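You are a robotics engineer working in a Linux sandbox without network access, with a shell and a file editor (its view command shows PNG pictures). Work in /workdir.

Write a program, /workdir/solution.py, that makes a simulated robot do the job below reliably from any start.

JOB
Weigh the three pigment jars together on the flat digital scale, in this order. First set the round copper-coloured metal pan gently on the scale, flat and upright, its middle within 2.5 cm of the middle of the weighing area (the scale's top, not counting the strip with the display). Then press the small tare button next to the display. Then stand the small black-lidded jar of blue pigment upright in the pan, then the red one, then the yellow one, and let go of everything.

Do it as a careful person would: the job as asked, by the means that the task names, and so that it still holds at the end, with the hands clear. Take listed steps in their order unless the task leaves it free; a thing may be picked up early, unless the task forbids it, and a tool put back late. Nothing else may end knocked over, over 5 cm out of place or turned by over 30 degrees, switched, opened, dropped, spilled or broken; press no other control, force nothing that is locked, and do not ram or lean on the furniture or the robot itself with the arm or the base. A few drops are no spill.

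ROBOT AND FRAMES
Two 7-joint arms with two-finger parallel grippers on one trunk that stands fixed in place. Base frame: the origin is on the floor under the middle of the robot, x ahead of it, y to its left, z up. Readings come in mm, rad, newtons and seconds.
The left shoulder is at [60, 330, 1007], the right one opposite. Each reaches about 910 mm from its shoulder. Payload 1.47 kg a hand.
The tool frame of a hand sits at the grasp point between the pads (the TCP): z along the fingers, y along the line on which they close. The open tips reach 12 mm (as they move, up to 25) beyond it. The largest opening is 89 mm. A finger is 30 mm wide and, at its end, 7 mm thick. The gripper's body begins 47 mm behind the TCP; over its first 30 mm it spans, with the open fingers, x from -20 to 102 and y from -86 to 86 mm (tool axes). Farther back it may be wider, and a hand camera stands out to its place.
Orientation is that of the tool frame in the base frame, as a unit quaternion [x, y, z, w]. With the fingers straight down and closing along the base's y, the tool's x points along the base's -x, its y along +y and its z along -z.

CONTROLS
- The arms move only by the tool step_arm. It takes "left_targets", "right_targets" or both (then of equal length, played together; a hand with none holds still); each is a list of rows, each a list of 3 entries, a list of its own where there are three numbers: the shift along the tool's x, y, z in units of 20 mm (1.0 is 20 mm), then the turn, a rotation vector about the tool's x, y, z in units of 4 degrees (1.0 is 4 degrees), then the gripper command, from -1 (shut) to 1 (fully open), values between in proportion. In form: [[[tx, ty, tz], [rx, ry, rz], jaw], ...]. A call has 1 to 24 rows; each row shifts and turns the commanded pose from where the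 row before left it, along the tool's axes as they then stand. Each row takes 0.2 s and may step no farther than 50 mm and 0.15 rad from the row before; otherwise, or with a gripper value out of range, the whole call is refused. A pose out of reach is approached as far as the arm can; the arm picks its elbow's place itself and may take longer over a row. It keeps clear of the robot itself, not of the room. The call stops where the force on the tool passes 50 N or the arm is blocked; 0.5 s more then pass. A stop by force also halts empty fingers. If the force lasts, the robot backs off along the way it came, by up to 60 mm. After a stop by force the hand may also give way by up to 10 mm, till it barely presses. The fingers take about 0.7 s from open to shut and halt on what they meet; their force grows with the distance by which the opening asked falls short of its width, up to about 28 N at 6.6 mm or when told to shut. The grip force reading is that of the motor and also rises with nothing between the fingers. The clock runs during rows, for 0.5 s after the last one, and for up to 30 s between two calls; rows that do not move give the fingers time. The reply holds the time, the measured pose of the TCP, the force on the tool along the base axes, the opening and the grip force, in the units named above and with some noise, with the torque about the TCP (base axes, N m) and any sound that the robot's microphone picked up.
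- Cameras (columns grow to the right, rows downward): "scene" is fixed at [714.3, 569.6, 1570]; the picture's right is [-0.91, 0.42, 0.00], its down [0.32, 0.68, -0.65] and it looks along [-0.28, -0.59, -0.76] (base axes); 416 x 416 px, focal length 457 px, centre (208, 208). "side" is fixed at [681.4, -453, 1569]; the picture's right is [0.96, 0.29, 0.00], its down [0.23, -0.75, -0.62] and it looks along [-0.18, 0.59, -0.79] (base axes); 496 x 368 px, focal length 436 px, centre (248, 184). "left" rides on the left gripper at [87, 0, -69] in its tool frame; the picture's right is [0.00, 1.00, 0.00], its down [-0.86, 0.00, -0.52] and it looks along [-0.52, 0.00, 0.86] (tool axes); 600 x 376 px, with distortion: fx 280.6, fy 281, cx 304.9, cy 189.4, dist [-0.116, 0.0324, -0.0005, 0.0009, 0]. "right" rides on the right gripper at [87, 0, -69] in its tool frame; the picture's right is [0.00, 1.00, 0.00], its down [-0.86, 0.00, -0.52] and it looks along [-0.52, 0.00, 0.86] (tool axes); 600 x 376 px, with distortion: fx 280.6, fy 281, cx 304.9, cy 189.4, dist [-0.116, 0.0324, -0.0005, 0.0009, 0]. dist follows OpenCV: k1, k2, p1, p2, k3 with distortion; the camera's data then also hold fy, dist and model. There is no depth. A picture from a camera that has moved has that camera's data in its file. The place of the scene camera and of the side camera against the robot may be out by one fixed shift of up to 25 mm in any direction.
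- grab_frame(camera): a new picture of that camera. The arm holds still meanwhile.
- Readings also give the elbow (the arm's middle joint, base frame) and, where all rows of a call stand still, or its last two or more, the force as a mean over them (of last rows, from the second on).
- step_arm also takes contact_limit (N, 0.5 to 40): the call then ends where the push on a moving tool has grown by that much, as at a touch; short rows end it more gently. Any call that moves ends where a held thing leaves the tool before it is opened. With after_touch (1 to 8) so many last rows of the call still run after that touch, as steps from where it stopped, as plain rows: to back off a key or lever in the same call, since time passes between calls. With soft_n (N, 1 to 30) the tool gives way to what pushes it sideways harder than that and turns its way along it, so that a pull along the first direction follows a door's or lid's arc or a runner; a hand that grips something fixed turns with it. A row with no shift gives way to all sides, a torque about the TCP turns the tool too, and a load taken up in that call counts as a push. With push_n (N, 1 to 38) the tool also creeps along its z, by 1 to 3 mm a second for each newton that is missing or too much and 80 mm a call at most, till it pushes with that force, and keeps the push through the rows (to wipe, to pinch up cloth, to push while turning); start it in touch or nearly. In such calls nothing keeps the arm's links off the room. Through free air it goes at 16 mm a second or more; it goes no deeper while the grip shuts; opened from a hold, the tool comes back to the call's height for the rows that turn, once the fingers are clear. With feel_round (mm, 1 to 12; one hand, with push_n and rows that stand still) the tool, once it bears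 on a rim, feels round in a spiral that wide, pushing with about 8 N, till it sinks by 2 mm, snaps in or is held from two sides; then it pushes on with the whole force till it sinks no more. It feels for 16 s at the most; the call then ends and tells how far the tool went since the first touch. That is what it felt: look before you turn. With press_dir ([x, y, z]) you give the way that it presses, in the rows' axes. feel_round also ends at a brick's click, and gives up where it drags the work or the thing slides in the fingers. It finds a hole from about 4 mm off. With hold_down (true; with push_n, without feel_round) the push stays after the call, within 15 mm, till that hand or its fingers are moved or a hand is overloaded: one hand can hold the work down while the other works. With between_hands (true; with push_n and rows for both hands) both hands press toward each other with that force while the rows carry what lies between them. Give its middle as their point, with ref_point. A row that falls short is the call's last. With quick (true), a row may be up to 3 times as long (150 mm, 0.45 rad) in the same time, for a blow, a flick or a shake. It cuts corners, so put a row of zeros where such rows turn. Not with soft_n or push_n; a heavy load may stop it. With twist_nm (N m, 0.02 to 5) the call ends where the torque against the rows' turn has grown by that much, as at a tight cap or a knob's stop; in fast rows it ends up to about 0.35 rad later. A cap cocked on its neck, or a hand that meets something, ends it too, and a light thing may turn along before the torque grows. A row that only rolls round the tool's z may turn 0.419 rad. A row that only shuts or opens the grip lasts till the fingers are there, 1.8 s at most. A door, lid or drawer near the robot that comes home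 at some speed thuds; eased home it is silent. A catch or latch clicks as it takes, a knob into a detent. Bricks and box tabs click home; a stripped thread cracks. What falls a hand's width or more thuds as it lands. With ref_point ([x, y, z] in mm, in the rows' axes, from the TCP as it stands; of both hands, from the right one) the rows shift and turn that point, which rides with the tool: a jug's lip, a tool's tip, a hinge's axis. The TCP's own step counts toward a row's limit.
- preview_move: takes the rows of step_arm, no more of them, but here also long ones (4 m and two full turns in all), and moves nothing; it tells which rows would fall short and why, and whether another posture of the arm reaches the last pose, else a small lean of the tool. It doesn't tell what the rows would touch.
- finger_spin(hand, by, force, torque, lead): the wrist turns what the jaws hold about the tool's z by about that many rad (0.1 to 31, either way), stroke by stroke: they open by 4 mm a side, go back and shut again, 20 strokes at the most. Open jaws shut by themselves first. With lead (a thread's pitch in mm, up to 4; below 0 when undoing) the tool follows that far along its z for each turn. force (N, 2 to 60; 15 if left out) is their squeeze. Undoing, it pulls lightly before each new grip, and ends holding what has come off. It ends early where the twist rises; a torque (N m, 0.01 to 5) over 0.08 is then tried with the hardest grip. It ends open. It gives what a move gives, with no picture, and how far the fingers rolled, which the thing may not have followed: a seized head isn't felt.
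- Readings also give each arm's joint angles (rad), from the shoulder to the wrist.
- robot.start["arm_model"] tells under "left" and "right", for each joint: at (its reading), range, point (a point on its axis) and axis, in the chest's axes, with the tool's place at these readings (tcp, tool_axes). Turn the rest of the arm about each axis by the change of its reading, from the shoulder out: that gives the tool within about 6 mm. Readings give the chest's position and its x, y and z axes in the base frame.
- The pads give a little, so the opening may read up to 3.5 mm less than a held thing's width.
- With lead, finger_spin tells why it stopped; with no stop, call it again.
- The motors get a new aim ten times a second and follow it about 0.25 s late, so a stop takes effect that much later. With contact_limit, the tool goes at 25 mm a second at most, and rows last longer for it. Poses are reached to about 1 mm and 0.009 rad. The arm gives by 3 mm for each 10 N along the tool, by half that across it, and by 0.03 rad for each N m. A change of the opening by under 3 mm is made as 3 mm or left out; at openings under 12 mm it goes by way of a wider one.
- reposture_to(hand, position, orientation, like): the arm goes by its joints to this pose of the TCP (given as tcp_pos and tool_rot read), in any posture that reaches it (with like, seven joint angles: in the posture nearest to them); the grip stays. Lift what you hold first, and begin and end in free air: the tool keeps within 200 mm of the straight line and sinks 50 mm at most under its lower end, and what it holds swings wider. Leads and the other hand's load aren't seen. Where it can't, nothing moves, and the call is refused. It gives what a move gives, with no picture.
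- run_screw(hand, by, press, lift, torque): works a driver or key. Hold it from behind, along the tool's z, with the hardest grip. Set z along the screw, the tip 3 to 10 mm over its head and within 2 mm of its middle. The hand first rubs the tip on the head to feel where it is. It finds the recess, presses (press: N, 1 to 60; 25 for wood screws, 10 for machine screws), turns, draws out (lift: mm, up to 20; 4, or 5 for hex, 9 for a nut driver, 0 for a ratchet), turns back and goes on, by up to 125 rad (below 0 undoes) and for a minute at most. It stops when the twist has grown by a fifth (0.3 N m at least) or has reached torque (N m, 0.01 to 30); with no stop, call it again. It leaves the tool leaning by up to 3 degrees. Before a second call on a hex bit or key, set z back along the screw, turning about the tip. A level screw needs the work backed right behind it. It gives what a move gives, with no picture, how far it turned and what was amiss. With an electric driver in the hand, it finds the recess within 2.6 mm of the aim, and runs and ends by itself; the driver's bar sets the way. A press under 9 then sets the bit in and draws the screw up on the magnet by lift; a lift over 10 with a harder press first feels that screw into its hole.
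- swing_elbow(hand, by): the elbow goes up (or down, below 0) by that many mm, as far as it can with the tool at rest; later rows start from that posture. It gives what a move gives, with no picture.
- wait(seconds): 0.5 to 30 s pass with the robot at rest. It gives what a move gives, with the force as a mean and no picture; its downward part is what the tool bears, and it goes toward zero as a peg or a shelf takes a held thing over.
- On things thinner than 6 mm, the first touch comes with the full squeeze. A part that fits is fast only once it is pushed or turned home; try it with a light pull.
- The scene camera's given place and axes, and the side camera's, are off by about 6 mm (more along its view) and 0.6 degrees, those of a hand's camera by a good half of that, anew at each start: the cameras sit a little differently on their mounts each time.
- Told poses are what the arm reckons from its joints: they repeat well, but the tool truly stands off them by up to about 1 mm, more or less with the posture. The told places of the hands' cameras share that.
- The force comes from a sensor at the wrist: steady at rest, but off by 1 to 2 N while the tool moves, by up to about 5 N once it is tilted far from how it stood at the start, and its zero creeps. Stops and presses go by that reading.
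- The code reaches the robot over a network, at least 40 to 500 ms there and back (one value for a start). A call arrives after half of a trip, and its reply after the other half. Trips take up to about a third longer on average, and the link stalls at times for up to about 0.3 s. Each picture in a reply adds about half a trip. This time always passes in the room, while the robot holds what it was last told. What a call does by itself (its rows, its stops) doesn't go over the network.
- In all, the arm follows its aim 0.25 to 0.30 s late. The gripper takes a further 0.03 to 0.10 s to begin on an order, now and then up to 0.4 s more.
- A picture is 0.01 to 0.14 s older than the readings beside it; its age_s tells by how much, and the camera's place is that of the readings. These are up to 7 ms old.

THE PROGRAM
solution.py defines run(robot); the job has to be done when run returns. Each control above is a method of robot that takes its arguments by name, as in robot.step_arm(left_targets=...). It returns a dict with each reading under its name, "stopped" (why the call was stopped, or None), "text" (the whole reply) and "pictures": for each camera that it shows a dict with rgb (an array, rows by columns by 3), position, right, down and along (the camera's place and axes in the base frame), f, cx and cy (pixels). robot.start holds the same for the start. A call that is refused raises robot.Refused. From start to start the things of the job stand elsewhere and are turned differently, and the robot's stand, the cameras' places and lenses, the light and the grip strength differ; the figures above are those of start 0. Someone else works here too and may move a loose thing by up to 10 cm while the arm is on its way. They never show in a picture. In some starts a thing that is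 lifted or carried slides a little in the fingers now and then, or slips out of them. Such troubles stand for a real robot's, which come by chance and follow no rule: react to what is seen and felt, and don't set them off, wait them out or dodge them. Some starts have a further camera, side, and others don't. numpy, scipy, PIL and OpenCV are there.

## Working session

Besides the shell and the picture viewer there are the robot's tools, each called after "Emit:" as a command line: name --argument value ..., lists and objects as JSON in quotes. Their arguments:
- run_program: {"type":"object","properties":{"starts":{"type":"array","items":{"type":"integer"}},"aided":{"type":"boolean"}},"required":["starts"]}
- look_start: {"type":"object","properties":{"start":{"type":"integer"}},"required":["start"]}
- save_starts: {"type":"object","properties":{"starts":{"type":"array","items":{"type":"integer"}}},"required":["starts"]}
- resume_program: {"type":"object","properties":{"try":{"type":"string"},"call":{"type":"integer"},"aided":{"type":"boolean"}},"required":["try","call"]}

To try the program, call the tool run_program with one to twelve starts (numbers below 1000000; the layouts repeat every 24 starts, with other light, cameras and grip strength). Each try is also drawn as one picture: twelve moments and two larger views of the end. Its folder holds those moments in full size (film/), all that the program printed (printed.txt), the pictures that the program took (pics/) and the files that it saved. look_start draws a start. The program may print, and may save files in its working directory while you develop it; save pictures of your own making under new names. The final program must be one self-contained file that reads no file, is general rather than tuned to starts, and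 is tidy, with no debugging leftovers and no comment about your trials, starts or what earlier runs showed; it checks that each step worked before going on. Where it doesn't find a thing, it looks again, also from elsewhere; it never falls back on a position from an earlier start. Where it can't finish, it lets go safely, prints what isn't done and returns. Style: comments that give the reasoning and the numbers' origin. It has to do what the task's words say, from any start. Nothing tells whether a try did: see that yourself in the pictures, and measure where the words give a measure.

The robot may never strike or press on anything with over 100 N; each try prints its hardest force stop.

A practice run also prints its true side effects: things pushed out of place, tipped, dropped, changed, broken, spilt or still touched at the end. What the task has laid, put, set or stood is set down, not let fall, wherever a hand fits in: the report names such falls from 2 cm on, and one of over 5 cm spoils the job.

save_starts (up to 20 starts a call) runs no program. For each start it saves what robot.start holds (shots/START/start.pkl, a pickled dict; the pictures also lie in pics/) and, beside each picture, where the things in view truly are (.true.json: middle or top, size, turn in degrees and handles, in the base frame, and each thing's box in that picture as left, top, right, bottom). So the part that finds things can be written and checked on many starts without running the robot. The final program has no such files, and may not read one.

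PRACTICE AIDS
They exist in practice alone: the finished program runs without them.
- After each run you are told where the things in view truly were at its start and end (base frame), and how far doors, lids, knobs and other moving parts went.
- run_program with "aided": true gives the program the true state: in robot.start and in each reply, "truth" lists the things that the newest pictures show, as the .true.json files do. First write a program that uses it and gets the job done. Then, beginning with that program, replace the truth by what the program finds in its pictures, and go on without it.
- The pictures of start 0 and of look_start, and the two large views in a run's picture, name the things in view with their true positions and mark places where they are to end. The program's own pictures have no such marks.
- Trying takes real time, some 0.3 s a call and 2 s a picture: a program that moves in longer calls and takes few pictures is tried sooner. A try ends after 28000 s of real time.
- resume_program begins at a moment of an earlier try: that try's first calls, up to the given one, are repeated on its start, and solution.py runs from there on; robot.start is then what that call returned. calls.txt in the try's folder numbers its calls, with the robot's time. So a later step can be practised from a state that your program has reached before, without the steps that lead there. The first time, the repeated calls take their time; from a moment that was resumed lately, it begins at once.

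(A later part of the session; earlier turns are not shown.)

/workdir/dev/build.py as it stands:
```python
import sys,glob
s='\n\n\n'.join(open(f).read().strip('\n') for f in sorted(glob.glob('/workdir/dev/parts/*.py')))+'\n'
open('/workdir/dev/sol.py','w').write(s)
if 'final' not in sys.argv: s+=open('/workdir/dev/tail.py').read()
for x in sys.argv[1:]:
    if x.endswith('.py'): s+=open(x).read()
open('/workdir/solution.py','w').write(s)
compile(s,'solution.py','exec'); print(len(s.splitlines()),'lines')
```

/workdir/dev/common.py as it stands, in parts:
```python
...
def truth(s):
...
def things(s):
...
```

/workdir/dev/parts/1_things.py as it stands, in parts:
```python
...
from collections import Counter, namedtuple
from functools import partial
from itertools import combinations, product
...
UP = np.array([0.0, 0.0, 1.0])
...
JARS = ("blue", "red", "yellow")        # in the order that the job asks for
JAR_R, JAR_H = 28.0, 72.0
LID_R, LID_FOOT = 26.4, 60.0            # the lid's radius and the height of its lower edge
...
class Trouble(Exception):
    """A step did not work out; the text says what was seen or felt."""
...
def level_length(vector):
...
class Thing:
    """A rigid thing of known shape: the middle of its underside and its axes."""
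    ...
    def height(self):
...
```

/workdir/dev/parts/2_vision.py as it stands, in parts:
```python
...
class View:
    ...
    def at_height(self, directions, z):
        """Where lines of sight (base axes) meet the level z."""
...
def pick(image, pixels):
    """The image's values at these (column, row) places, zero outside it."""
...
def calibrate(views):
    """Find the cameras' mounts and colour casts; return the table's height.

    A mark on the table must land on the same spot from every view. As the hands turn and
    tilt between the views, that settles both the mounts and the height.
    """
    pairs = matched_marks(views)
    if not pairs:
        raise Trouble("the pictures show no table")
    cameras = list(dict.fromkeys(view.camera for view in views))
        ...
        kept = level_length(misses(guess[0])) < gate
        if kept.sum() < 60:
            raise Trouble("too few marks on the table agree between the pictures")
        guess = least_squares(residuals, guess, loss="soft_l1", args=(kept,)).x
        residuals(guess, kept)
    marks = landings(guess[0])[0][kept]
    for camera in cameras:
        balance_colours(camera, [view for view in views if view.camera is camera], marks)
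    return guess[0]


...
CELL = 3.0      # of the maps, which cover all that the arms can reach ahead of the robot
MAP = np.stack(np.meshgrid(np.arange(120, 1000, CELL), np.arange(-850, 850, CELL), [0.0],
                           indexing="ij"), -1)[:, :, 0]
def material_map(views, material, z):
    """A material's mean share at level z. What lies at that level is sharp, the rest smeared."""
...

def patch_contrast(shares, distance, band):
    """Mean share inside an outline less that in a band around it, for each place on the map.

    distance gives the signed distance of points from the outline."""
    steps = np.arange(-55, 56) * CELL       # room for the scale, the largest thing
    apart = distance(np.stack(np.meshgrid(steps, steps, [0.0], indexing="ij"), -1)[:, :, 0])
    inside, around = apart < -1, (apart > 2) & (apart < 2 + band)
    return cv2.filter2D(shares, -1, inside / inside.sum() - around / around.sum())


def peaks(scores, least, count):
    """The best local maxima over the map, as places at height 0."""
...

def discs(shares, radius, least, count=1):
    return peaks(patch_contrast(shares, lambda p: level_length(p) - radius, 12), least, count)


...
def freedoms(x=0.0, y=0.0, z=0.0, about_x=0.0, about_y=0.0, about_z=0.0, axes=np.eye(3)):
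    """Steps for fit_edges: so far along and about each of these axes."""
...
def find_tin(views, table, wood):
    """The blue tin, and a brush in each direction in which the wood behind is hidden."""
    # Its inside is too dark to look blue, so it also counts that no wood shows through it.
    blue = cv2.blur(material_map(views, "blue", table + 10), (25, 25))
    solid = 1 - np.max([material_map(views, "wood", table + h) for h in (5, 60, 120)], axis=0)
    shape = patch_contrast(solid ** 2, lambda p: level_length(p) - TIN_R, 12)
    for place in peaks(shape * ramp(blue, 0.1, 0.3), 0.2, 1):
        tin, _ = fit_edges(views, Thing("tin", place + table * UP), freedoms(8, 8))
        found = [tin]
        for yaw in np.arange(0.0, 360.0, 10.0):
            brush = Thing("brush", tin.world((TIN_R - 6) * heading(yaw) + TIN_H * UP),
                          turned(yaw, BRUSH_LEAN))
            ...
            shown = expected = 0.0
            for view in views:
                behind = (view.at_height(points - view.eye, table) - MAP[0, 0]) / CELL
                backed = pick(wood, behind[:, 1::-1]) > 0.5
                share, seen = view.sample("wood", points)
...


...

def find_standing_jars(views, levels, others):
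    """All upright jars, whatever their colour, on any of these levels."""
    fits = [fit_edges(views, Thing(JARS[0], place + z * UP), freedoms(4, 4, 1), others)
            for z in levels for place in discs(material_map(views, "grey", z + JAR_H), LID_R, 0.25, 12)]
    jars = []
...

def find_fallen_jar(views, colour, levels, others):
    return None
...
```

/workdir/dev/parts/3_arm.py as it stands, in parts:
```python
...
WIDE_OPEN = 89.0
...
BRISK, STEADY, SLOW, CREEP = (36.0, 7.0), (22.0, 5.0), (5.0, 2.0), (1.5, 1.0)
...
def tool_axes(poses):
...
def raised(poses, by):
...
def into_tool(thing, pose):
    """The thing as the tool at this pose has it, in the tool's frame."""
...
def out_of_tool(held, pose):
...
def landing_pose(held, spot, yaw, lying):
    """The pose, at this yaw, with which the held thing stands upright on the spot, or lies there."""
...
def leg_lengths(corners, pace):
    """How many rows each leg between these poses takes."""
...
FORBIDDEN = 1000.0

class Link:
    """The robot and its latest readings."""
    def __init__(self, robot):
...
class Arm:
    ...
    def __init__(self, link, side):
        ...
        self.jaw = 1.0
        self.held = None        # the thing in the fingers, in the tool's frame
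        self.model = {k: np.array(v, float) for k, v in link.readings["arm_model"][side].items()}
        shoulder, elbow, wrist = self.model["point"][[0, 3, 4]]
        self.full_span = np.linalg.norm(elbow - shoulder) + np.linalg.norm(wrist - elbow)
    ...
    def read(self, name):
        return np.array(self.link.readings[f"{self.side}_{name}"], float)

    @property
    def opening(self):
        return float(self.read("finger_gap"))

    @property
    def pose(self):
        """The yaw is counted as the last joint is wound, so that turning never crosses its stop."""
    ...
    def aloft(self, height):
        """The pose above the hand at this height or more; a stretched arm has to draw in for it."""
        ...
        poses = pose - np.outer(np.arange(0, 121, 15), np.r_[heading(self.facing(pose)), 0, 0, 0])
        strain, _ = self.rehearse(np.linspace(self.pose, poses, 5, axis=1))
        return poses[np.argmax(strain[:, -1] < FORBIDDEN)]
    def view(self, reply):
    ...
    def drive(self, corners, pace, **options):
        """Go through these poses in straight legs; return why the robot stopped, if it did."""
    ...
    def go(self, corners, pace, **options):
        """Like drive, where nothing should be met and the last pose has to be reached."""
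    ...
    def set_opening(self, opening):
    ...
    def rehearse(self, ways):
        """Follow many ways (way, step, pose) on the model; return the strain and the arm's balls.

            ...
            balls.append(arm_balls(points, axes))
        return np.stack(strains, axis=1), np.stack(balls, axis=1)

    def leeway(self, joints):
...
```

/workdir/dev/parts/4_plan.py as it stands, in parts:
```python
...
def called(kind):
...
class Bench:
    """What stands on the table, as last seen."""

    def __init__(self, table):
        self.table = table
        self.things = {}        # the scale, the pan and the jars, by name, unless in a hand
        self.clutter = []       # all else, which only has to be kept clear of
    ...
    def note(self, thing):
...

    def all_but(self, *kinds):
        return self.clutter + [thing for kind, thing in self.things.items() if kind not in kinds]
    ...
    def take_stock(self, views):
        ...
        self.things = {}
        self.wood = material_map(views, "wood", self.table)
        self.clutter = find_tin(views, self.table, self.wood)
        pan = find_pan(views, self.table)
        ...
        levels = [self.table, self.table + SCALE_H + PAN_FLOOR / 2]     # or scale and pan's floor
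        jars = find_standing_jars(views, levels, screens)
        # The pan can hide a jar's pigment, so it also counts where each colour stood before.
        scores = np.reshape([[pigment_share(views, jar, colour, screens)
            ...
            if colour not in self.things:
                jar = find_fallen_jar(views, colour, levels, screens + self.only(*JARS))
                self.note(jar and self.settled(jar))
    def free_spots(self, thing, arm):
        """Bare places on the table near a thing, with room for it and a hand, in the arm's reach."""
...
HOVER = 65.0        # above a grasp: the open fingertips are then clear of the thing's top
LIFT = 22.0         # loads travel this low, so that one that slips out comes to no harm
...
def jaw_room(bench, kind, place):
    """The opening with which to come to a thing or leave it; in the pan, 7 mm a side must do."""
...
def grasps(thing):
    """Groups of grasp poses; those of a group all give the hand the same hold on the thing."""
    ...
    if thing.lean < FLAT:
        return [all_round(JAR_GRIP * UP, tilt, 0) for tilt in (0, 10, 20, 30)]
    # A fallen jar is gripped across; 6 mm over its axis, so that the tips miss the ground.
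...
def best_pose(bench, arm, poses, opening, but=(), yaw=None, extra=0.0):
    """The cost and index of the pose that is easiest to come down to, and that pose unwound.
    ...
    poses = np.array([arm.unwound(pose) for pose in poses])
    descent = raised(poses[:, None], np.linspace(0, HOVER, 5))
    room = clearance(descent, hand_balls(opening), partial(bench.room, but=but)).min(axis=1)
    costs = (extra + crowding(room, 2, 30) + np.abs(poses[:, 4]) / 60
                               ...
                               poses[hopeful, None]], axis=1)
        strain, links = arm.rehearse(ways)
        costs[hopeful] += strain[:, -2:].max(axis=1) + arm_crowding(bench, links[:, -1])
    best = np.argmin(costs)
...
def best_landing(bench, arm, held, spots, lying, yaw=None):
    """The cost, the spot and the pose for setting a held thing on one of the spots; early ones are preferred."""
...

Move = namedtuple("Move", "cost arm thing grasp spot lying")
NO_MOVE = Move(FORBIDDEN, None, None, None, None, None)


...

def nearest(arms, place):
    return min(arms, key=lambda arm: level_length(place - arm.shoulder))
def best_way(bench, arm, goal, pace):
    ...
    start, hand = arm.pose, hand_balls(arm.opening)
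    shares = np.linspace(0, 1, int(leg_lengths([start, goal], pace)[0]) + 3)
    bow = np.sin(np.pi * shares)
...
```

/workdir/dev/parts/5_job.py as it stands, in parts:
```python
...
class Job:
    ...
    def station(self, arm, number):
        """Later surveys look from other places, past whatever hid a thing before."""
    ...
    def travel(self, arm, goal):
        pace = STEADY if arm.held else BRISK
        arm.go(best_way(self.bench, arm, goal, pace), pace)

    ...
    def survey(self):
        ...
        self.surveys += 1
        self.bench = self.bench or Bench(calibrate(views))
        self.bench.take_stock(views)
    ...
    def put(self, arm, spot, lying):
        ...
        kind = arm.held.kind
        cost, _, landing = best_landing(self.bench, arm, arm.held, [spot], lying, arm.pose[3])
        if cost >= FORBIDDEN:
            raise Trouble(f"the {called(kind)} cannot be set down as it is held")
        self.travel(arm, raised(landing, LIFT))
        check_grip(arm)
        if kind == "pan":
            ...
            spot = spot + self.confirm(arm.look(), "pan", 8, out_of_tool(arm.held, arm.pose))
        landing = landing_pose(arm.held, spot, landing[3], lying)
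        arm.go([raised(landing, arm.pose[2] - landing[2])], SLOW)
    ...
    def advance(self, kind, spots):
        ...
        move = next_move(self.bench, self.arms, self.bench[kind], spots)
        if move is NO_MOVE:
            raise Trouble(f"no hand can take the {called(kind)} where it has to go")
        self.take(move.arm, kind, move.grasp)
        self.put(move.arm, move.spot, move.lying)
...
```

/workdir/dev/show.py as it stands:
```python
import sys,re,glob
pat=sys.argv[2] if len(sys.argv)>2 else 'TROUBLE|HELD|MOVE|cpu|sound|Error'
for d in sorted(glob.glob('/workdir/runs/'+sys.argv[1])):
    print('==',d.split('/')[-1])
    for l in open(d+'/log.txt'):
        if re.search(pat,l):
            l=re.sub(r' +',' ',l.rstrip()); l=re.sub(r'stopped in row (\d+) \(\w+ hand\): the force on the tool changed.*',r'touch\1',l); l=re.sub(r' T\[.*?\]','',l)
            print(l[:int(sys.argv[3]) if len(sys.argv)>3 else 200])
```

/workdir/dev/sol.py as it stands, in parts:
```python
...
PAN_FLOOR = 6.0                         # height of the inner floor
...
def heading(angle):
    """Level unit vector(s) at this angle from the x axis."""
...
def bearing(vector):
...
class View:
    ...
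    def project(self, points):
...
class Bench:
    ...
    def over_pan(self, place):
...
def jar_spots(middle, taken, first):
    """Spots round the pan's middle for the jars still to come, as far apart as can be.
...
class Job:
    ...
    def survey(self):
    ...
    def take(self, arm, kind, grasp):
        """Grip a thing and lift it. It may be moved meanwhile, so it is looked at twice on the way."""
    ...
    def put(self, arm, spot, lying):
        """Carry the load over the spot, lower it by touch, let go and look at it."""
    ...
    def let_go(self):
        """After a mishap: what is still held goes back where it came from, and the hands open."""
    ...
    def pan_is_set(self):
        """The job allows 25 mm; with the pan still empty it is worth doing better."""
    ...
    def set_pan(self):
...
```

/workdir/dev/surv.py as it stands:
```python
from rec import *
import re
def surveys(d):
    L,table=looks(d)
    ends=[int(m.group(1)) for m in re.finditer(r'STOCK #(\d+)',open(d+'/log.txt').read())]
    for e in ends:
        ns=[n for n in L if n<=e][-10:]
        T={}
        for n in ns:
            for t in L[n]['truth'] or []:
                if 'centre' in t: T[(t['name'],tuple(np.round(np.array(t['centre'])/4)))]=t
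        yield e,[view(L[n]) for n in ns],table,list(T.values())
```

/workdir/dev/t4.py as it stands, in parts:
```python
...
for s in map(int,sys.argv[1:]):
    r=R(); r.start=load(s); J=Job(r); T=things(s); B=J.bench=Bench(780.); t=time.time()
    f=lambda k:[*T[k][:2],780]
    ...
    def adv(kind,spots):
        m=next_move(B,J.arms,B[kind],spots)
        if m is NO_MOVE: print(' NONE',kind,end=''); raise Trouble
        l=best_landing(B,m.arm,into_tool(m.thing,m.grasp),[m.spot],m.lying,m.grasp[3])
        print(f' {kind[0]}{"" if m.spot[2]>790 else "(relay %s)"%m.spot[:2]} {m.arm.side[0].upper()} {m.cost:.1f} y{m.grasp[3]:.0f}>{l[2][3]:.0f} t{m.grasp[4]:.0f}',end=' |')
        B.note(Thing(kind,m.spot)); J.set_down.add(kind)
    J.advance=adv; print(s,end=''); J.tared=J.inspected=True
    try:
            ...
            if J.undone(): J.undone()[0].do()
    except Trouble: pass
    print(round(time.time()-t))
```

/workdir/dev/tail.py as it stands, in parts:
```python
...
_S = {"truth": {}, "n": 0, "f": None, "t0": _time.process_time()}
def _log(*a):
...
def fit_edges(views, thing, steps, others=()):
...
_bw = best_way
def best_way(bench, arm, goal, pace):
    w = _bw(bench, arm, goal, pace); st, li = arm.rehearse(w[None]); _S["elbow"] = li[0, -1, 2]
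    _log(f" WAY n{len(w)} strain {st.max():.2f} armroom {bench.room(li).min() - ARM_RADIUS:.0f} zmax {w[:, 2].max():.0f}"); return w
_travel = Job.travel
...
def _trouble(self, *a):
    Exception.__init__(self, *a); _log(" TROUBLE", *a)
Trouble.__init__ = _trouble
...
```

```bash
cd /workdir/dev; cp -r parts parts_010; python3 - <<'E'
import re
def sub(f,a,b,c=1):
    s=open('parts/'+f).read(); assert a in s,(f,a); open('parts/'+f,'w').write(s.replace(a,b,c))
sub('1_things.py','from functools import partial','from copy import copy\nfrom functools import partial')
sub('2_vision.py',"colour casts; return the table's height.","colour casts; return the table's height and marks on it.")
sub('2_vision.py',"    return guess[0]\n","    return guess[0], marks\n")
sub('2_vision.py','''def patch_contrast(''','''def on_map(places):
    """The (column, row) of places on a map."""
    return (places - MAP[0, 0])[..., 1::-1] / CELL


def table_top(views, height, marks):
    """A map that is 1 among the marks on the wood. Colour alone won't do: the floor is brown too."""
    cells = on_map(marks)
    cells = cells[pick(material_map(views, "wood", height), cells) > 0.6]
    return cv2.fillConvexPoly(np.zeros(MAP.shape[:2], np.float32), cv2.convexHull(np.int32(cells)), 1)


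def patch_contrast(''')
sub('2_vision.py','''def discs(shares, radius, least, count=1):
    return peaks(patch_contrast(shares, lambda p: level_length(p) - radius, 12), least, count)''','''def discs(shares, radius, least, count=1, where=1.0):
    return peaks(where * patch_contrast(shares, lambda p: level_length(p) - radius, 12), least, count)''')
sub('2_vision.py','''                behind = (view.at_height(points - view.eye, table) - MAP[0, 0]) / CELL
                backed = pick(wood, behind[:, 1::-1]) > 0.5''','''                backed = pick(wood, on_map(view.at_height(points - view.eye, table))) > 0.5''')
sub('2_vision.py','''def find_standing_jars(views, levels, others):
    """All upright jars, whatever their colour, on any of these levels."""
    fits = [fit_edges(views, Thing(JARS[0], place + z * UP), freedoms(4, 4, 1), others)
            for z in levels for place in discs(material_map(views, "grey", z + JAR_H), LID_R, 0.25, 12)]''','''def find_standing_jars(views, levels, where, others):
    """All upright jars, whatever their colour, on any of these levels.

    A lid is grey from every view; cubing the share dims what is so only from some."""
    fits = [fit_edges(views, Thing(JARS[0], place + z * UP), freedoms(4, 4, 1), others) for z in levels
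            for place in discs(material_map(views, "grey", z + JAR_H) ** 3, LID_R, 0.15, 10, where)]''')
sub('2_vision.py','def find_fallen_jar(views, colour, levels, others):','def find_fallen_jar(views, colour, levels, where, others):')
sub('4_plan.py','''    def __init__(self, table):
        self.table = table
''','''    def __init__(self, views):
        self.table, marks = calibrate(views)
        self.top = table_top(views, self.table, marks)
''')
sub('4_plan.py','''        self.wood = material_map(views, "wood", self.table)
''','''        self.wood = material_map(views, "wood", self.table) * self.top
''')
sub('4_plan.py','''        jars = find_standing_jars(views, levels, screens)
''','''        where = cv2.dilate(self.top, np.ones((41, 41)))     # marks may end 60 mm short of the edge
        jars = find_standing_jars(views, levels, where, screens)
''')
sub('4_plan.py','find_fallen_jar(views, colour, levels, screens','find_fallen_jar(views, colour, levels, where, screens')
sub('5_job.py','Bench(calibrate(views))','Bench(views)')
# foresight
sub('3_arm.py','''        self.held = None        # the thing in the fingers, in the tool's frame
''','''        self.held = None        # the thing in the fingers, in the tool's frame
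        self.foreseen = {}      # stands in for the readings in a copy that is used for planning
''')
sub('3_arm.py','''        return np.array(self.link.readings[f"{self.side}_{name}"], float)''','''        return np.array(self.foreseen.get(name, self.link.readings[f"{self.side}_{name}"]), float)''')
sub('3_arm.py','''        strain, _ = self.rehearse(np.linspace(self.pose, poses, 5, axis=1))''','''        strain = self.rehearse(np.linspace(self.pose, poses, 5, axis=1)).strain''')
sub('3_arm.py','''        return np.stack(strains, axis=1), np.stack(balls, axis=1)
''','''        return Rehearsal(np.stack(strains, axis=1), np.stack(balls, axis=1), joints)

    def after(self, way, opening, held=None):
        """A copy of the arm as it will be at the end of this way, to plan on from there."""
        later = copy(self)
        later.held = held
        later.foreseen = {"tcp_pos": way[-1][:3], "finger_gap": opening,
                          "tool_rot": Rotation.from_matrix(tool_axes(way[-1])).as_quat(),
                          "joint angles": self.rehearse(np.array([way])).joints[0]}
        return later
''')
sub('3_arm.py','''on the model; return the strain and the arm's balls.''','''on the model.''')
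sub('3_arm.py','''class Link:''','''# For each way: the strain and the centres of the arm's balls at each step, the joints at the end.
Rehearsal = namedtuple("Rehearsal", "strain links joints")


class Link:''')
sub('4_plan.py','        strain, links = arm.rehearse(ways)\n        costs[hopeful]','        strain, links, _ = arm.rehearse(ways)\n        costs[hopeful]')
sub('4_plan.py','    strain, links = arm.rehearse(ways)\n','    strain, links, _ = arm.rehearse(ways)\n')
sub('4_plan.py','for tilt in (0, 10, 20, 30)]','for tilt in range(0, 51, 10)]')
sub('4_plan.py','''    descent = raised(poses[:, None], np.linspace(0, HOVER, 5))
''','''    descent = raised(poses[:, None], np.linspace(0, 170, 11))      # from over the brushes
''')
s=open('parts/4_plan.py').read()
a=s.index('Move = namedtuple'); b=s.index('def nearest(')
s=s[:a]+'''def carry_way(bench, arm, spot, lying):
    """The way on which the arm takes its load over the spot, and the yaw at which it lands."""
    cost, _, landing = best_landing(bench, arm, arm.held, [spot], lying, arm.pose[3])
    if cost >= FORBIDDEN:
        raise Trouble(f"the {called(arm.held.kind)} cannot be set down as it is held")
    return best_way(bench, arm, raised(landing, LIFT))


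Move = namedtuple("Move", "cost arm thing grasp spot lying")


def moves_to(bench, arms, thing, spots, lying=False):
    """For each arm and each hold, the easiest grasp for taking the thing to one of the spots."""
    moves = []
    for arm, group in product(arms if spots else [], grasps(thing)):
        cost, spot, landing = best_landing(bench, arm, into_tool(thing, group[0]), spots, lying)
        if cost < FORBIDDEN:
            more, _, grasp = best_pose(bench, arm, group, jaw_room(bench, thing.kind, thing.middle),
                                       [thing.kind], landing[3])
            moves.append(Move(cost + more, arm, thing, grasp, spot, lying))
    return moves


def first_feasible(bench, moves):
    """The cheapest move for which there is a way to the thing and then on with it, or None."""
    for cost, arm, thing, grasp, spot, lying in sorted(moves, key=lambda move: move.cost):
        if cost >= FORBIDDEN:
            break
        opening = jaw_room(bench, thing.kind, thing.middle)
        try:
            way = best_way(bench, arm.after([arm.pose], opening), raised(grasp, HOVER))
            loaded = arm.after([*way, grasp, raised(grasp, LIFT)], opening, into_tool(thing, grasp))
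            carry_way(bench.without(thing.kind), loaded, spot, lying)
        except Trouble:
            continue
        return Move(cost, arm, thing, grasp, spot, lying)
    return None


def next_move(bench, arms, thing, spots):
    """The move to one of the spots, or else to a stop on the table from which that is easy.

    So one arm brings nearer what the other cannot reach, and a fallen jar is stood up. If
    the hand has no room to tilt for that, as in the pan, the jar is first laid in the open."""
    moves = moves_to(bench, arms, thing, spots)
    if move := first_feasible(bench, [move for move in moves if move.cost < EASY]):
        return move
    stops = bench.free_spots(thing, nearest(arms, spots[0]))
    for stop in stops:
        onward = min([FORBIDDEN] + [move.cost for move in moves_to(bench, arms, Thing(thing.kind, stop), spots)])
        moves += [move._replace(cost=move.cost + onward + 0.5) for move in moves_to(bench, arms, thing, [stop])]
    move = first_feasible(bench, moves)
    if not move and thing.lean > 45:
        move = first_feasible(bench, moves_to(bench, arms, thing, stops, lying=True))
    if not move:
        raise Trouble(f"no hand can take the {called(thing.kind)} where it has to go")
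    return move


'''+s[b:]
open('parts/4_plan.py','w').write(s)
sub('4_plan.py',"The way on which the arm takes its load over the spot, and the yaw at which it lands.","The way on which the arm takes its load over the spot.")
sub('4_plan.py','Move = namedtuple("Move", "cost arm thing grasp spot lying")\n','Move = namedtuple("Move", "cost arm thing grasp spot lying")\nEASY = 2.5      # the cost of two tight places; under it, a second grasp is not worth its risk\n')
sub('4_plan.py','def best_way(bench, arm, goal, pace):','def best_way(bench, arm, goal):')
sub('4_plan.py','leg_lengths([start, goal], pace)','leg_lengths([start, goal], arm.pace)')
sub('3_arm.py','''    @property
    def pose(self):''','''    @property
    def pace(self):
        return STEADY if self.held else BRISK

    @property
    def pose(self):''')
sub('4_plan.py','''    def all_but(self''','''    def without(self, kind):
        rest = copy(self)
        rest.things = {name: thing for name, thing in self.things.items() if name != kind}
        return rest

    def all_but(self''')
sub('5_job.py','''        pace = STEADY if arm.held else BRISK
        arm.go(best_way(self.bench, arm, goal, pace), pace)''','''        arm.go(best_way(self.bench, arm, goal), arm.pace)''')
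sub('5_job.py','''        cost, _, landing = best_landing(self.bench, arm, arm.held, [spot], lying, arm.pose[3])
        if cost >= FORBIDDEN:
            raise Trouble(f"the {called(kind)} cannot be set down as it is held")
        self.travel(arm, raised(landing, LIFT))
''','''        way = carry_way(self.bench, arm, spot, lying)
        arm.go(way, arm.pace)
''')
sub('5_job.py','landing = landing_pose(arm.held, spot, landing[3], lying)','landing = landing_pose(arm.held, spot, way[-1][3], lying)')
sub('5_job.py','''        if move is NO_MOVE:
            raise Trouble(f"no hand can take the {called(kind)} where it has to go")
''','')
s=open('tail.py').read()
s=s.replace('''def best_way(bench, arm, goal, pace):
    w = _bw(bench, arm, goal, pace); st, li = arm.rehearse(w[None]); _S["elbow"] = li[0, -1, 2]
''','''def best_way(bench, arm, goal):
    w = _bw(bench, arm, goal)
    if arm.foreseen: return w
    st, li, _ = arm.rehearse(w[None]); _S["elbow"] = li[0, -1, 2]
''')
s=s.replace('''    Exception.__init__(self, *a); _log(" TROUBLE", *a)''','''    Exception.__init__(self, *a); _log(" plan:" if any(f.name == "first_feasible" for f in _tb.extract_stack()) else " TROUBLE", *a)''')
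open('tail.py','w').write(s)
s=open('t4.py').read()
s=s.replace("B=J.bench=Bench(780.);","B=J.bench=Bench.__new__(Bench); B.table=780.; B.things={};").replace('''        if m is NO_MOVE: print(' NONE',kind,end=''); raise Trouble\n''','').replace("except Trouble: pass","except Trouble as e: print('NONE',e,end='')")
s=s.replace("        B.note(Thing(kind,m.spot)); J.set_down.add(kind)","""        B.note(Thing(kind,m.spot)); J.set_down.add(kind)""")
s=s.replace("    J.advance=adv;","    J.arms=[a.after(np.linspace(a.pose,J.station(a,-1),20),89.) for a in J.arms]\n    J.advance=adv;")
open('t4.py','w').write(s)
E
python3 build.py; export OMP_NUM_THREADS=1; (python3 t4.py $(seq 0 11) > /tmp/a.txt 2>&1 & python3 t4.py $(seq 12 23) > /tmp/b.txt 2>&1; wait); cat /tmp/a.txt /tmp/b.txt
```

```text
1589 lines
0 p R 0.5 y-10>-10 t0 | b L 1.6 y-60>-40 t20 | r R 1.3 y0>20 t20 | y(relay [522. 104.]) L 2.8 y-100>90 t10 | y R 1.1 y80>80 t10 |5
1 p R 0.4 y-0>10 t0 | b R 0.7 y10>10 t0 | r R 1.3 y40>70 t10 | y L 1.8 y-70>-50 t20 |2
2 p R 0.4 y10>10 t0 | b R 1.3 y50>20 t20 | r L 1.5 y-60>-40 t20 | y R 1.6 y140>80 t20 |2
3 p R 0.5 y20>0 t0 | b R 1.1 y70>90 t0 | r L 0.7 y-30>-30 t0 | y R 1.3 y10>30 t20 |2
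4 p R 0.5 y30>10 t0 | b R 0.9 y-0>10 t0 | r R 0.6 y70>70 t0 | y(relay [585.  17.]) L 1.2 y-30>-30 t0 | y R 0.5 y-50>-50 t0 |4
5 p R 0.4 y20>-0 t0 | b R 2.0 y40>20 t20 | r(relay [474. -28.]) L 2.7 y-30>20 t30 | r R 0.7 y70>70 t0 | y L 2.3 y-50>-40 t20 |5
6 p R 0.5 y40>10 t0 | b R 0.9 y10>10 t0 | r L 2.1 y-70>-50 t20 | y R 1.8 y90>70 t10 |2
7 p R 0.5 y0>-0 t0 | b L 0.9 y-90>-90 t0 | r L 1.0 y30>30 t0 | y L 1.6 y120>-30 t10 |2
8 p R 0.5 y40>10 t0 | b L 1.2 y-40>-40 t10 | r L 2.5 y-100>-0 t30 | y(relay [516.  98.]) L 1.5 y-30>-30 t0 | y R 0.6 y80>80 t0 |4
9 p R 0.5 y50>10 t0 | b R 0.8 y80>80 t0 | r L 1.0 y-30>-30 t10 | y R 1.7 y70>30 t20 |2
10 p R 0.4 y0>0 t0 | b R 1.8 y90>10 t10 | r(relay [465. -82.]) L 2.2 y0>70 t10 | r R 0.7 y70>70 t0 | y R 0.6 y-50>-50 t0 |5
11 p R 0.5 y40>10 t0 | b R 0.6 y10>10 t0 | r R 2.3 y60>70 t10 | y L 2.3 y-50>-50 t20 |2
12 p R 0.5 y-10>-10 t0 | b R 1.3 y-20>10 t20 | r(relay [534.  26.]) L 2.5 y-30>-30 t0 | r R 1.1 y70>70 t10 | y R 1.6 y30>-40 t10 |5
13 p R 0.5 y20>-0 t0 | b R 1.1 y100>90 t0 | r L 0.6 y-30>-30 t0 | y R 1.4 y20>30 t20 |2
14 p R 0.5 y40>-0 t0 | b R 1.5 y-20>-100 t0 | r R 1.3 y60>20 t20 | y L 2.2 y-60>-40 t20 |2
15 p R 0.5 y-10>10 t0 | b R 0.9 y80>10 t10 | r R 0.6 y70>70 t0 | y L 1.7 y-70>-50 t20 |2
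16 p R 0.5 y10>-0 t0 | b R 1.3 y100>80 t10 | r R 1.2 y-30>-30 t10 | y(relay [462.  77.]) L 2.2 y-30>-30 t0 | y R 1.3 y10>20 t20 |4
17 p R 0.4 y10>10 t0 | b L 1.7 y-60>-40 t20 | r R 1.0 y80>80 t0 | y(relay [567.  44.]) L 2.3 y-30>-110 t10 | y R 0.8 y20>20 t10 |4
18 p L 0.5 y-10>-0 t0 | b L 3.3 y50>30 t50 | r L 0.6 y-30>-30 t0 | y L 1.6 y-90>-90 t20 |4
19 p R 0.5 y20>0 t0 | b L 1.6 y-60>-40 t20 | r R 1.1 y80>80 t10 | y(relay [480.  53.]) L 2.8 y-10>70 t10 | y R 1.3 y-10>20 t20 |4
20 p R 0.5 y40>10 t0 | b R 0.7 y20>20 t10 | r R 0.6 y80>80 t0 | y L 0.8 y-40>-40 t10 |2
21 p R 0.4 y0>-0 t0 | b R 1.4 y50>20 t20 | r(relay [468. -19.]) L 2.6 y-20>30 t30 | r R 0.6 y80>80 t0 | y L 2.0 y-40>-40 t20 |5
22 p R 0.4 y-10>-10 t0 | b R 1.4 y110>-0 t10 | r R 0.6 y80>60 t0 | y R 1.2 y-30>-60 t0 |2
23 p R 0.4 y-0>0 t0 | b R 0.6 y-30>10 t0 | r R 2.0 y30>70 t30 | y R 1.9 y50>130 t20 |2
```

```bash
cd /workdir/dev; cat > sab1.py <<'E'

# ===== sabotage: drop the jars to get pictures of fallen ones =====
def _drop(self, colour, how, rng):
    B = self.bench; pan = B["pan"]; mid = pan.foot + PAN_FLOOR * UP
    spots = jar_spots(mid, [], rng.uniform(0, 120))
    for _ in range(3):
        m = next_move(B, self.arms, B[colour], spots)
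        self.take(m.arm, colour, m.grasp)
        if B.over_pan(m.spot): break
        self.put(m.arm, m.spot, m.lying)
    arm = m.arm
    if how == "table":
        p = raised(arm.pose, 15); p[4] += 55; p[:2] += 0.1 * (arm.shoulder[:2] - p[:2]); arm.drive([p], STEADY, contact_limit=8)
    else:
        way = carry_way(B, arm, m.spot, False); arm.go(way, STEADY)
        here = out_of_tool(arm.held, arm.pose).foot
        to = pan.foot + how * heading(bearing(arm.shoulder - pan.foot) + rng.uniform(-70, 70))
        p = arm.pose; p[:2] += (to - here)[:2]; p[2] += pan.foot[2] + 95 - here[2]
        arm.go([raised(arm.pose, p[2] - arm.pose[2]), p], STEADY)
    arm.set_opening(WIDE_OPEN); arm.held = None
    arm.go([arm.aloft(1050)], STEADY)
def _work(self):
    rng = np.random.default_rng(int(abs(self.arms[0].pose[0] * 10)))
    self.survey()
    for _ in range(4):
        try:
            if not self.fresh: self.let_go(); self.survey()
            if self.pan_is_set(): break
            self.set_pan()
        except Trouble: self.fresh = False
    for colour, how in zip(JARS, rng.permutation(np.array([72, 100, "table"], object))):
        for _ in range(2):
            try:
                if not self.fresh: self.let_go(); self.survey()
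                _log(" DROP", colour, how); _drop(self, colour, how, rng); break
            except Trouble: self.fresh = False
    self.fresh = False
    for _ in range(2):
        try: self.survey()
        except Trouble: pass
Job.work = _work
E
python3 build.py sab1.py; python3 -c "
from common import *
print([t for t in truth(0) if t['name']=='pigment jar'][0])"
```

```text
1630 lines
{'name': 'pigment jar', 'centre': [704.0, 207.0, 816.0], 'size': [56.0, 56.0, 72.0], 'yaw': 12.0, 'tilt': 0, 'foot_top_z': [780.0, 852.0], 'box': [288, 262, 324, 317]}
```

Emit:
run_program --starts '[1,3,7,13]' --aided true

```text
start 1: the program ran to its end; ended at 260 s after 121 calls; force stops 0; side effects: pigment tipped; pigment tipped; pigment was dropped, not set down; pigment was dropped, not set down; pigment jar was let fall 9 cm into its place; picture: runs/011_start1/film.png
truly, at the start (base frame, mm): warmer pan middle [338.0, -215.0, 810.0], turned -16.0 degrees; kitchen scale pan top [668.0, -182.0, 798.0], turned -90.0 degrees; kitchen scale tare button middle [564.0, -237.0, 799.0], slid to -0.0 (shut 0.0, open 2.0); pigment jar middle [504.0, 4.0, 816.0], turned 73.0 degrees; warmer pan top [338.0, -215.0, 786.0], turned -16.0 degrees; pigment jar middle [688.0, 25.0, 816.0], turned -75.0 degrees; pigment jar middle [525.0, 218.0, 816.0], turned 164.0 degrees; flat brush middle [359.0, 148.0, 892.0], turned -69.0 degrees; round brush middle [367.0, 157.0, 887.0], turned -68.0 degrees; flat brush middle [346.0, 153.0, 878.0], turned -71.0 degrees; mixing bowl middle [450.0, -452.0, 806.0], turned 90.0 degrees; brush tin middle [350.0, 173.0, 842.0], turned 90.0 degrees; kitchen scale middle [650.0, -182.0, 789.0], turned -90.0 degrees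; paint tube middle [681.0, -522.0, 792.0], turned -177.0 degrees; paint tube middle [686.0, -592.0, 792.0], turned 177.0 degrees
truly, at the end (base frame, mm): warmer pan middle [669.0, -180.0, 828.0], turned -5.0 degrees; kitchen scale pan top [668.0, -182.0, 798.0], turned -90.0 degrees; kitchen scale tare button middle [564.0, -237.0, 799.0], slid to -0.0 (shut 0.0, open 2.0); pigment jar middle [699.0, -185.0, 832.0], turned 84.0 degrees; warmer pan top [669.0, -180.0, 804.0], turned -5.0 degrees; pigment jar middle [679.0, 20.0, 816.0], turned -75.0 degrees; pigment jar middle [393.0, -96.0, 816.0], turned 20.0 degrees; mixing bowl middle [450.0, -452.0, 806.0], turned 90.0 degrees; round brush middle [367.0, 157.0, 887.0], turned -68.0 degrees; flat brush middle [359.0, 148.0, 892.0], turned -69.0 degrees; flat brush middle [346.0, 153.0, 878.0], turned -71.0 degrees; paint tube middle [681.0, -522.0, 792.0], turned -177.0 degrees; brush tin middle [350.0, 173.0, 842.0], turned 90.0 degrees
truly, parts that move: kitchen scale tare button slides from 0 (shut) to 2 (open) mm: -0 at the start, -0 to -0 on the way, -0 at the end
Not done: taring the scale; standing the blue jar in the pan; standing the red jar in the pan; standing the yellow jar in the pan; checking the result.

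start 3: the program ran to its end; ended at 242 s after 137 calls; force stops 0; side effects: pigment tipped; pigment tipped; pigment was dropped, not set down; pigment jar was let fall 4 cm into its place; picture: runs/011_start3/film.png
truly, at the start (base frame, mm): warmer pan middle [344.0, -45.0, 810.0], turned 21.0 degrees; kitchen scale pan top [668.0, -6.0, 798.0], turned -90.0 degrees; kitchen scale tare button middle [564.0, -61.0, 799.0], slid to -0.0 (shut 0.0, open 2.0); pigment jar middle [436.0, 143.0, 816.0], turned 11.0 degrees; warmer pan top [344.0, -45.0, 786.0], turned 21.0 degrees; pigment jar middle [719.0, 217.0, 816.0], turned 131.0 degrees; pigment jar middle [589.0, 155.0, 816.0], turned -167.0 degrees; flat brush middle [359.0, 324.0, 892.0], turned -69.0 degrees; round brush middle [368.0, 333.0, 887.0], turned -68.0 degrees; flat brush middle [346.0, 329.0, 878.0], turned -71.0 degrees; brush tin middle [350.0, 349.0, 842.0], turned 90.0 degrees; mixing bowl middle [450.0, -276.0, 806.0], turned 90.0 degrees; kitchen scale middle [650.0, -6.0, 789.0], turned -90.0 degrees
truly, at the end (base frame, mm): warmer pan middle [669.0, -8.0, 828.0], turned 2.0 degrees; kitchen scale pan top [668.0, -6.0, 798.0], turned -90.0 degrees; kitchen scale tare button middle [564.0, -61.0, 799.0], slid to -0.0 (shut 0.0, open 2.0); pigment jar middle [651.0, -254.0, 808.0], turned 125.0 degrees; warmer pan top [669.0, -8.0, 804.0], turned 2.0 degrees; pigment jar middle [652.0, 243.0, 807.0], turned -120.0 degrees; pigment jar middle [562.0, 249.0, 816.0], turned -166.0 degrees; flat brush middle [350.0, 323.0, 892.0], turned -83.0 degrees; round brush middle [360.0, 329.0, 885.0], turned -82.0 degrees; flat brush middle [337.0, 333.0, 879.0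], turned -83.0 degrees; brush tin middle [350.0, 349.0, 842.0], turned 90.0 degrees; mixing bowl middle [450.0, -276.0, 806.0], turned 90.0 degrees; paint tube middle [686.0, -416.0, 792.0], turned 177.0 degrees
truly, parts that move: kitchen scale tare button slides from 0 (shut) to 2 (open) mm: -0 at the start, -0 to -0 on the way, -0 at the end
Not done: taring the scale; standing the blue jar in the pan; standing the red jar in the pan; standing the yellow jar in the pan; checking the result.

start 7: the program ran to its end; ended at 304 s after 149 calls; force stops 0; side effects: pigment tipped; pigment tipped; pigment tipped; pigment on the floor; pigment was dropped, not set down; pigment was dropped, not set down; picture: runs/011_start7/film.png
truly, at the start (base frame, mm): warmer pan middle [408.0, 1.0, 810.0], turned -67.0 degrees; kitchen scale pan top [668.0, 34.0, 798.0], turned -90.0 degrees; kitchen scale tare button middle [564.0, -21.0, 799.0], slid to -0.0 (shut 0.0, open 2.0); pigment jar middle [638.0, 171.0, 816.0], turned -6.0 degrees; warmer pan top [408.0, 1.0, 786.0], turned -67.0 degrees; pigment jar middle [552.0, 310.0, 816.0], turned 114.0 degrees; pigment jar middle [350.0, 197.0, 816.0], turned -92.0 degrees; flat brush middle [359.0, 364.0, 892.0], turned -69.0 degrees; round brush middle [368.0, 373.0, 887.0], turned -68.0 degrees; flat brush middle [346.0, 369.0, 878.0], turned -71.0 degrees; mixing bowl middle [450.0, -236.0, 806.0], turned 90.0 degrees; brush tin middle [350.0, 389.0, 842.0], turned 90.0 degrees; kitchen scale middle [650.0, 34.0, 789.0], turned -90.0 degrees
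truly, at the end (base frame, mm): warmer pan middle [669.0, 33.0, 828.0], turned -116.0 degrees; kitchen scale pan top [668.0, 34.0, 798.0], turned -90.0 degrees; kitchen scale tare button middle [564.0, -21.0, 799.0], slid to -0.0 (shut 0.0, open 2.0); pigment jar middle [611.0, 161.0, 807.0], turned 60.0 degrees; warmer pan top [669.0, 33.0, 804.0], turned -116.0 degrees; pigment jar middle [1162.0, 175.0, 28.0], turned 18.0 degrees; pigment jar middle [671.0, 21.0, 832.0], turned 175.0 degrees; flat brush middle [359.0, 364.0, 892.0], turned -69.0 degrees; round brush middle [368.0, 373.0, 887.0], turned -68.0 degrees; flat brush middle [346.0, 369.0, 878.0], turned -71.0 degrees; brush tin middle [350.0, 389.0, 842.0], turned 90.0 degrees; mixing bowl middle [450.0, -236.0, 806.0], turned 90.0 degrees; paint tube middle [686.0, -376.0, 792.0], turned 177.0 degrees
truly, parts that move: kitchen scale tare button slides from 0 (shut) to 2 (open) mm: -0 at the start, -0 to -0 on the way, -0 at the end
Not done: taring the scale; standing the blue jar in the pan; standing the red jar in the pan; standing the yellow jar in the pan; checking the result.

start 13: the program ran to its end; ended at 248 s after 122 calls; force stops 0; side effects: pigment tipped; pigment tipped; pigment tipped; pigment was dropped, not set down; pigment was dropped, not set down; pigment was dropped, not set down; picture: runs/011_start13/film.png
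truly, at the start (base frame, mm): warmer pan middle [295.0, 33.0, 810.0], turned 6.0 degrees; kitchen scale pan top [668.0, -14.0, 798.0], turned -90.0 degrees; kitchen scale tare button middle [564.0, -69.0, 799.0], slid to -0.0 (shut 0.0, open 2.0); pigment jar middle [479.0, 189.0, 816.0], turned 25.0 degrees; warmer pan top [295.0, 33.0, 786.0], turned 6.0 degrees; pigment jar middle [668.0, 179.0, 816.0], turned 81.0 degrees; pigment jar middle [568.0, 135.0, 816.0], turned -86.0 degrees; flat brush middle [359.0, 316.0, 892.0], turned -69.0 degrees; round brush middle [368.0, 325.0, 887.0], turned -68.0 degrees; flat brush middle [346.0, 321.0, 878.0], turned -71.0 degrees; brush tin middle [350.0, 341.0, 842.0], turned 90.0 degrees; mixing bowl middle [450.0, -284.0, 806.0], turned 90.0 degrees; kitchen scale middle [650.0, -14.0, 789.0], turned -90.0 degrees
truly, at the end (base frame, mm): warmer pan middle [669.0, -16.0, 828.0], turned -5.0 degrees; kitchen scale pan top [668.0, -14.0, 798.0], turned -90.0 degrees; kitchen scale tare button middle [564.0, -69.0, 799.0], slid to -0.0 (shut 0.0, open 2.0); pigment jar middle [679.0, -24.0, 832.0], turned 53.0 degrees; warmer pan top [669.0, -16.0, 804.0], turned -5.0 degrees; pigment jar middle [603.0, 212.0, 808.0], turned 60.0 degrees; pigment jar middle [419.0, 0.0, 816.0], turned -161.0 degrees; flat brush middle [324.0, 324.0, 896.0], turned -118.0 degrees; flat brush middle [319.0, 339.0, 885.0], turned -119.0 degrees; round brush middle [334.0, 320.0, 885.0], turned -117.0 degrees; brush tin middle [350.0, 336.0, 842.0], turned 82.0 degrees; mixing bowl middle [450.0, -284.0, 806.0], turned 90.0 degrees; paint tube middle [686.0, -424.0, 792.0], turned 177.0 degrees
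truly, parts that move: kitchen scale tare button slides from 0 (shut) to 2 (open) mm: -0 at the start, -0 to -0 on the way, -0 at the end
Not done: taring the scale; standing the blue jar in the pan; standing the red jar in the pan; standing the yellow jar in the pan; checking the result.
```

```bash
cd /workdir/dev; python3 show.py '011*' 'TROUBLE|DROP|sound|TRUTH|plan:' 150 | cut -c1-150; cat > t9.py <<'E'
from surv import *
ims=[]
for d in sorted(glob.glob('/workdir/runs/011*')):
  e,V,table,T=list(surveys(d))[-1]
  for t in T:
    if t['name']=='pigment jar' and t['tilt']>5 and t['centre'][2]>700:
      c=np.array(t['centre']); print(d[-8:],t['centre'],t['tilt'],t['yaw'])
      row=[]
      for v in V:
        p=v.project(c[None])[0]
        if pick(v.clear,p[None])[0]>.9:
          row.append(cv2.resize(cv2.getRectSubPix(np.uint8(v.rgb[...,::-1]),(90,90),tuple(map(float,p))),(180,180),interpolation=cv2.INTER_CUBIC))
      row=(row+[np.zeros((180,180,3),np.uint8)]*9)[:9]; ims.append(np.hstack(row))
cv2.imwrite('a.png',np.vstack(ims))
E
python3 t9.py
```

```text
== 011_start1
 TRUTH warmer pan [669.0, -180.0, 828.0] 0
 DROP blue 72
 DROP red table
 TRUTH pigment jar [699.0, -185.0, 832.0] 90
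 DROP yellow 100
 TRUTH pigment jar [393.0, -96.0, 816.0] 180
== 011_start13
 TRUTH warmer pan [669.0, -16.0, 828.0] 0
 DROP blue 72
 DROP red table
 TRUTH pigment jar [679.0, -24.0, 832.0] 90
 DROP yellow 100
 TRUTH pigment jar [592.0, 193.0, 808.0] 90
 TRUTH round brush [334.0, 320.0, 885.0] 59
 TRUTH flat brush [324.0, 324.0, 896.0] 63
 TRUTH flat brush [319.0, 339.0, 885.0] 70
 TRUTH pigment jar [602.0, 210.0, 808.0] 90
 TRUTH pigment jar [419.0, 0.0, 816.0] 180
== 011_start3
 TRUTH warmer pan [669.0, -8.0, 828.0] 0
 DROP blue 100
 DROP red table
 TRUTH pigment jar [651.0, -254.0, 808.0] 90
 DROP yellow 72
 TRUTH pigment jar [649.0, 243.0, 808.0] 90
 TRUTH pigment jar [562.0, 249.0, 816.0] 0
 TROUBLE the yellow jar is not where it was expected
 DROP yellow 72
 TROUBLE the left hand ended 12 mm off its aim (touch14
 TRUTH flat brush [337.0, 333.0, 879.0] 62
== 011_start7
 TRUTH flat brush [346.0, 369.0, 878.0] 61
 TRUTH warmer pan [418.0, -62.0, 810.0] 0
 TROUBLE the pan is not where it was expected
 TRUTH warmer pan [669.0, 33.0, 828.0] 0
 DROP blue table
 DROP red 100
 TRUTH pigment jar [580.0, 198.0, 808.0] 90
 DROP yellow 72
 TRUTH pigment jar [611.0, 161.0, 807.0] 90
 TRUTH pigment jar [1162.0, 175.0, 28.0] 90
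 TRUTH pigment jar [671.0, 21.0, 832.0] 90
 TRUTH flat brush [346.0, 369.0, 878.0] 61
1_start1 [699.0, -185.0, 832.0] 90 84.0
1_start1 [393.0, -96.0, 816.0] 180 20.0
_start13 [679.0, -24.0, 832.0] 90 53.0
_start13 [603.0, 212.0, 808.0] 90 60.0
_start13 [419.0, 0.0, 816.0] 180 -161.0
1_start3 [651.0, -254.0, 808.0] 90 125.0
1_start3 [652.0, 243.0, 807.0] 90 -120.0
1_start7 [611.0, 161.0, 807.0] 90 60.0
1_start7 [671.0, 21.0, 832.0] 90 175.0
```

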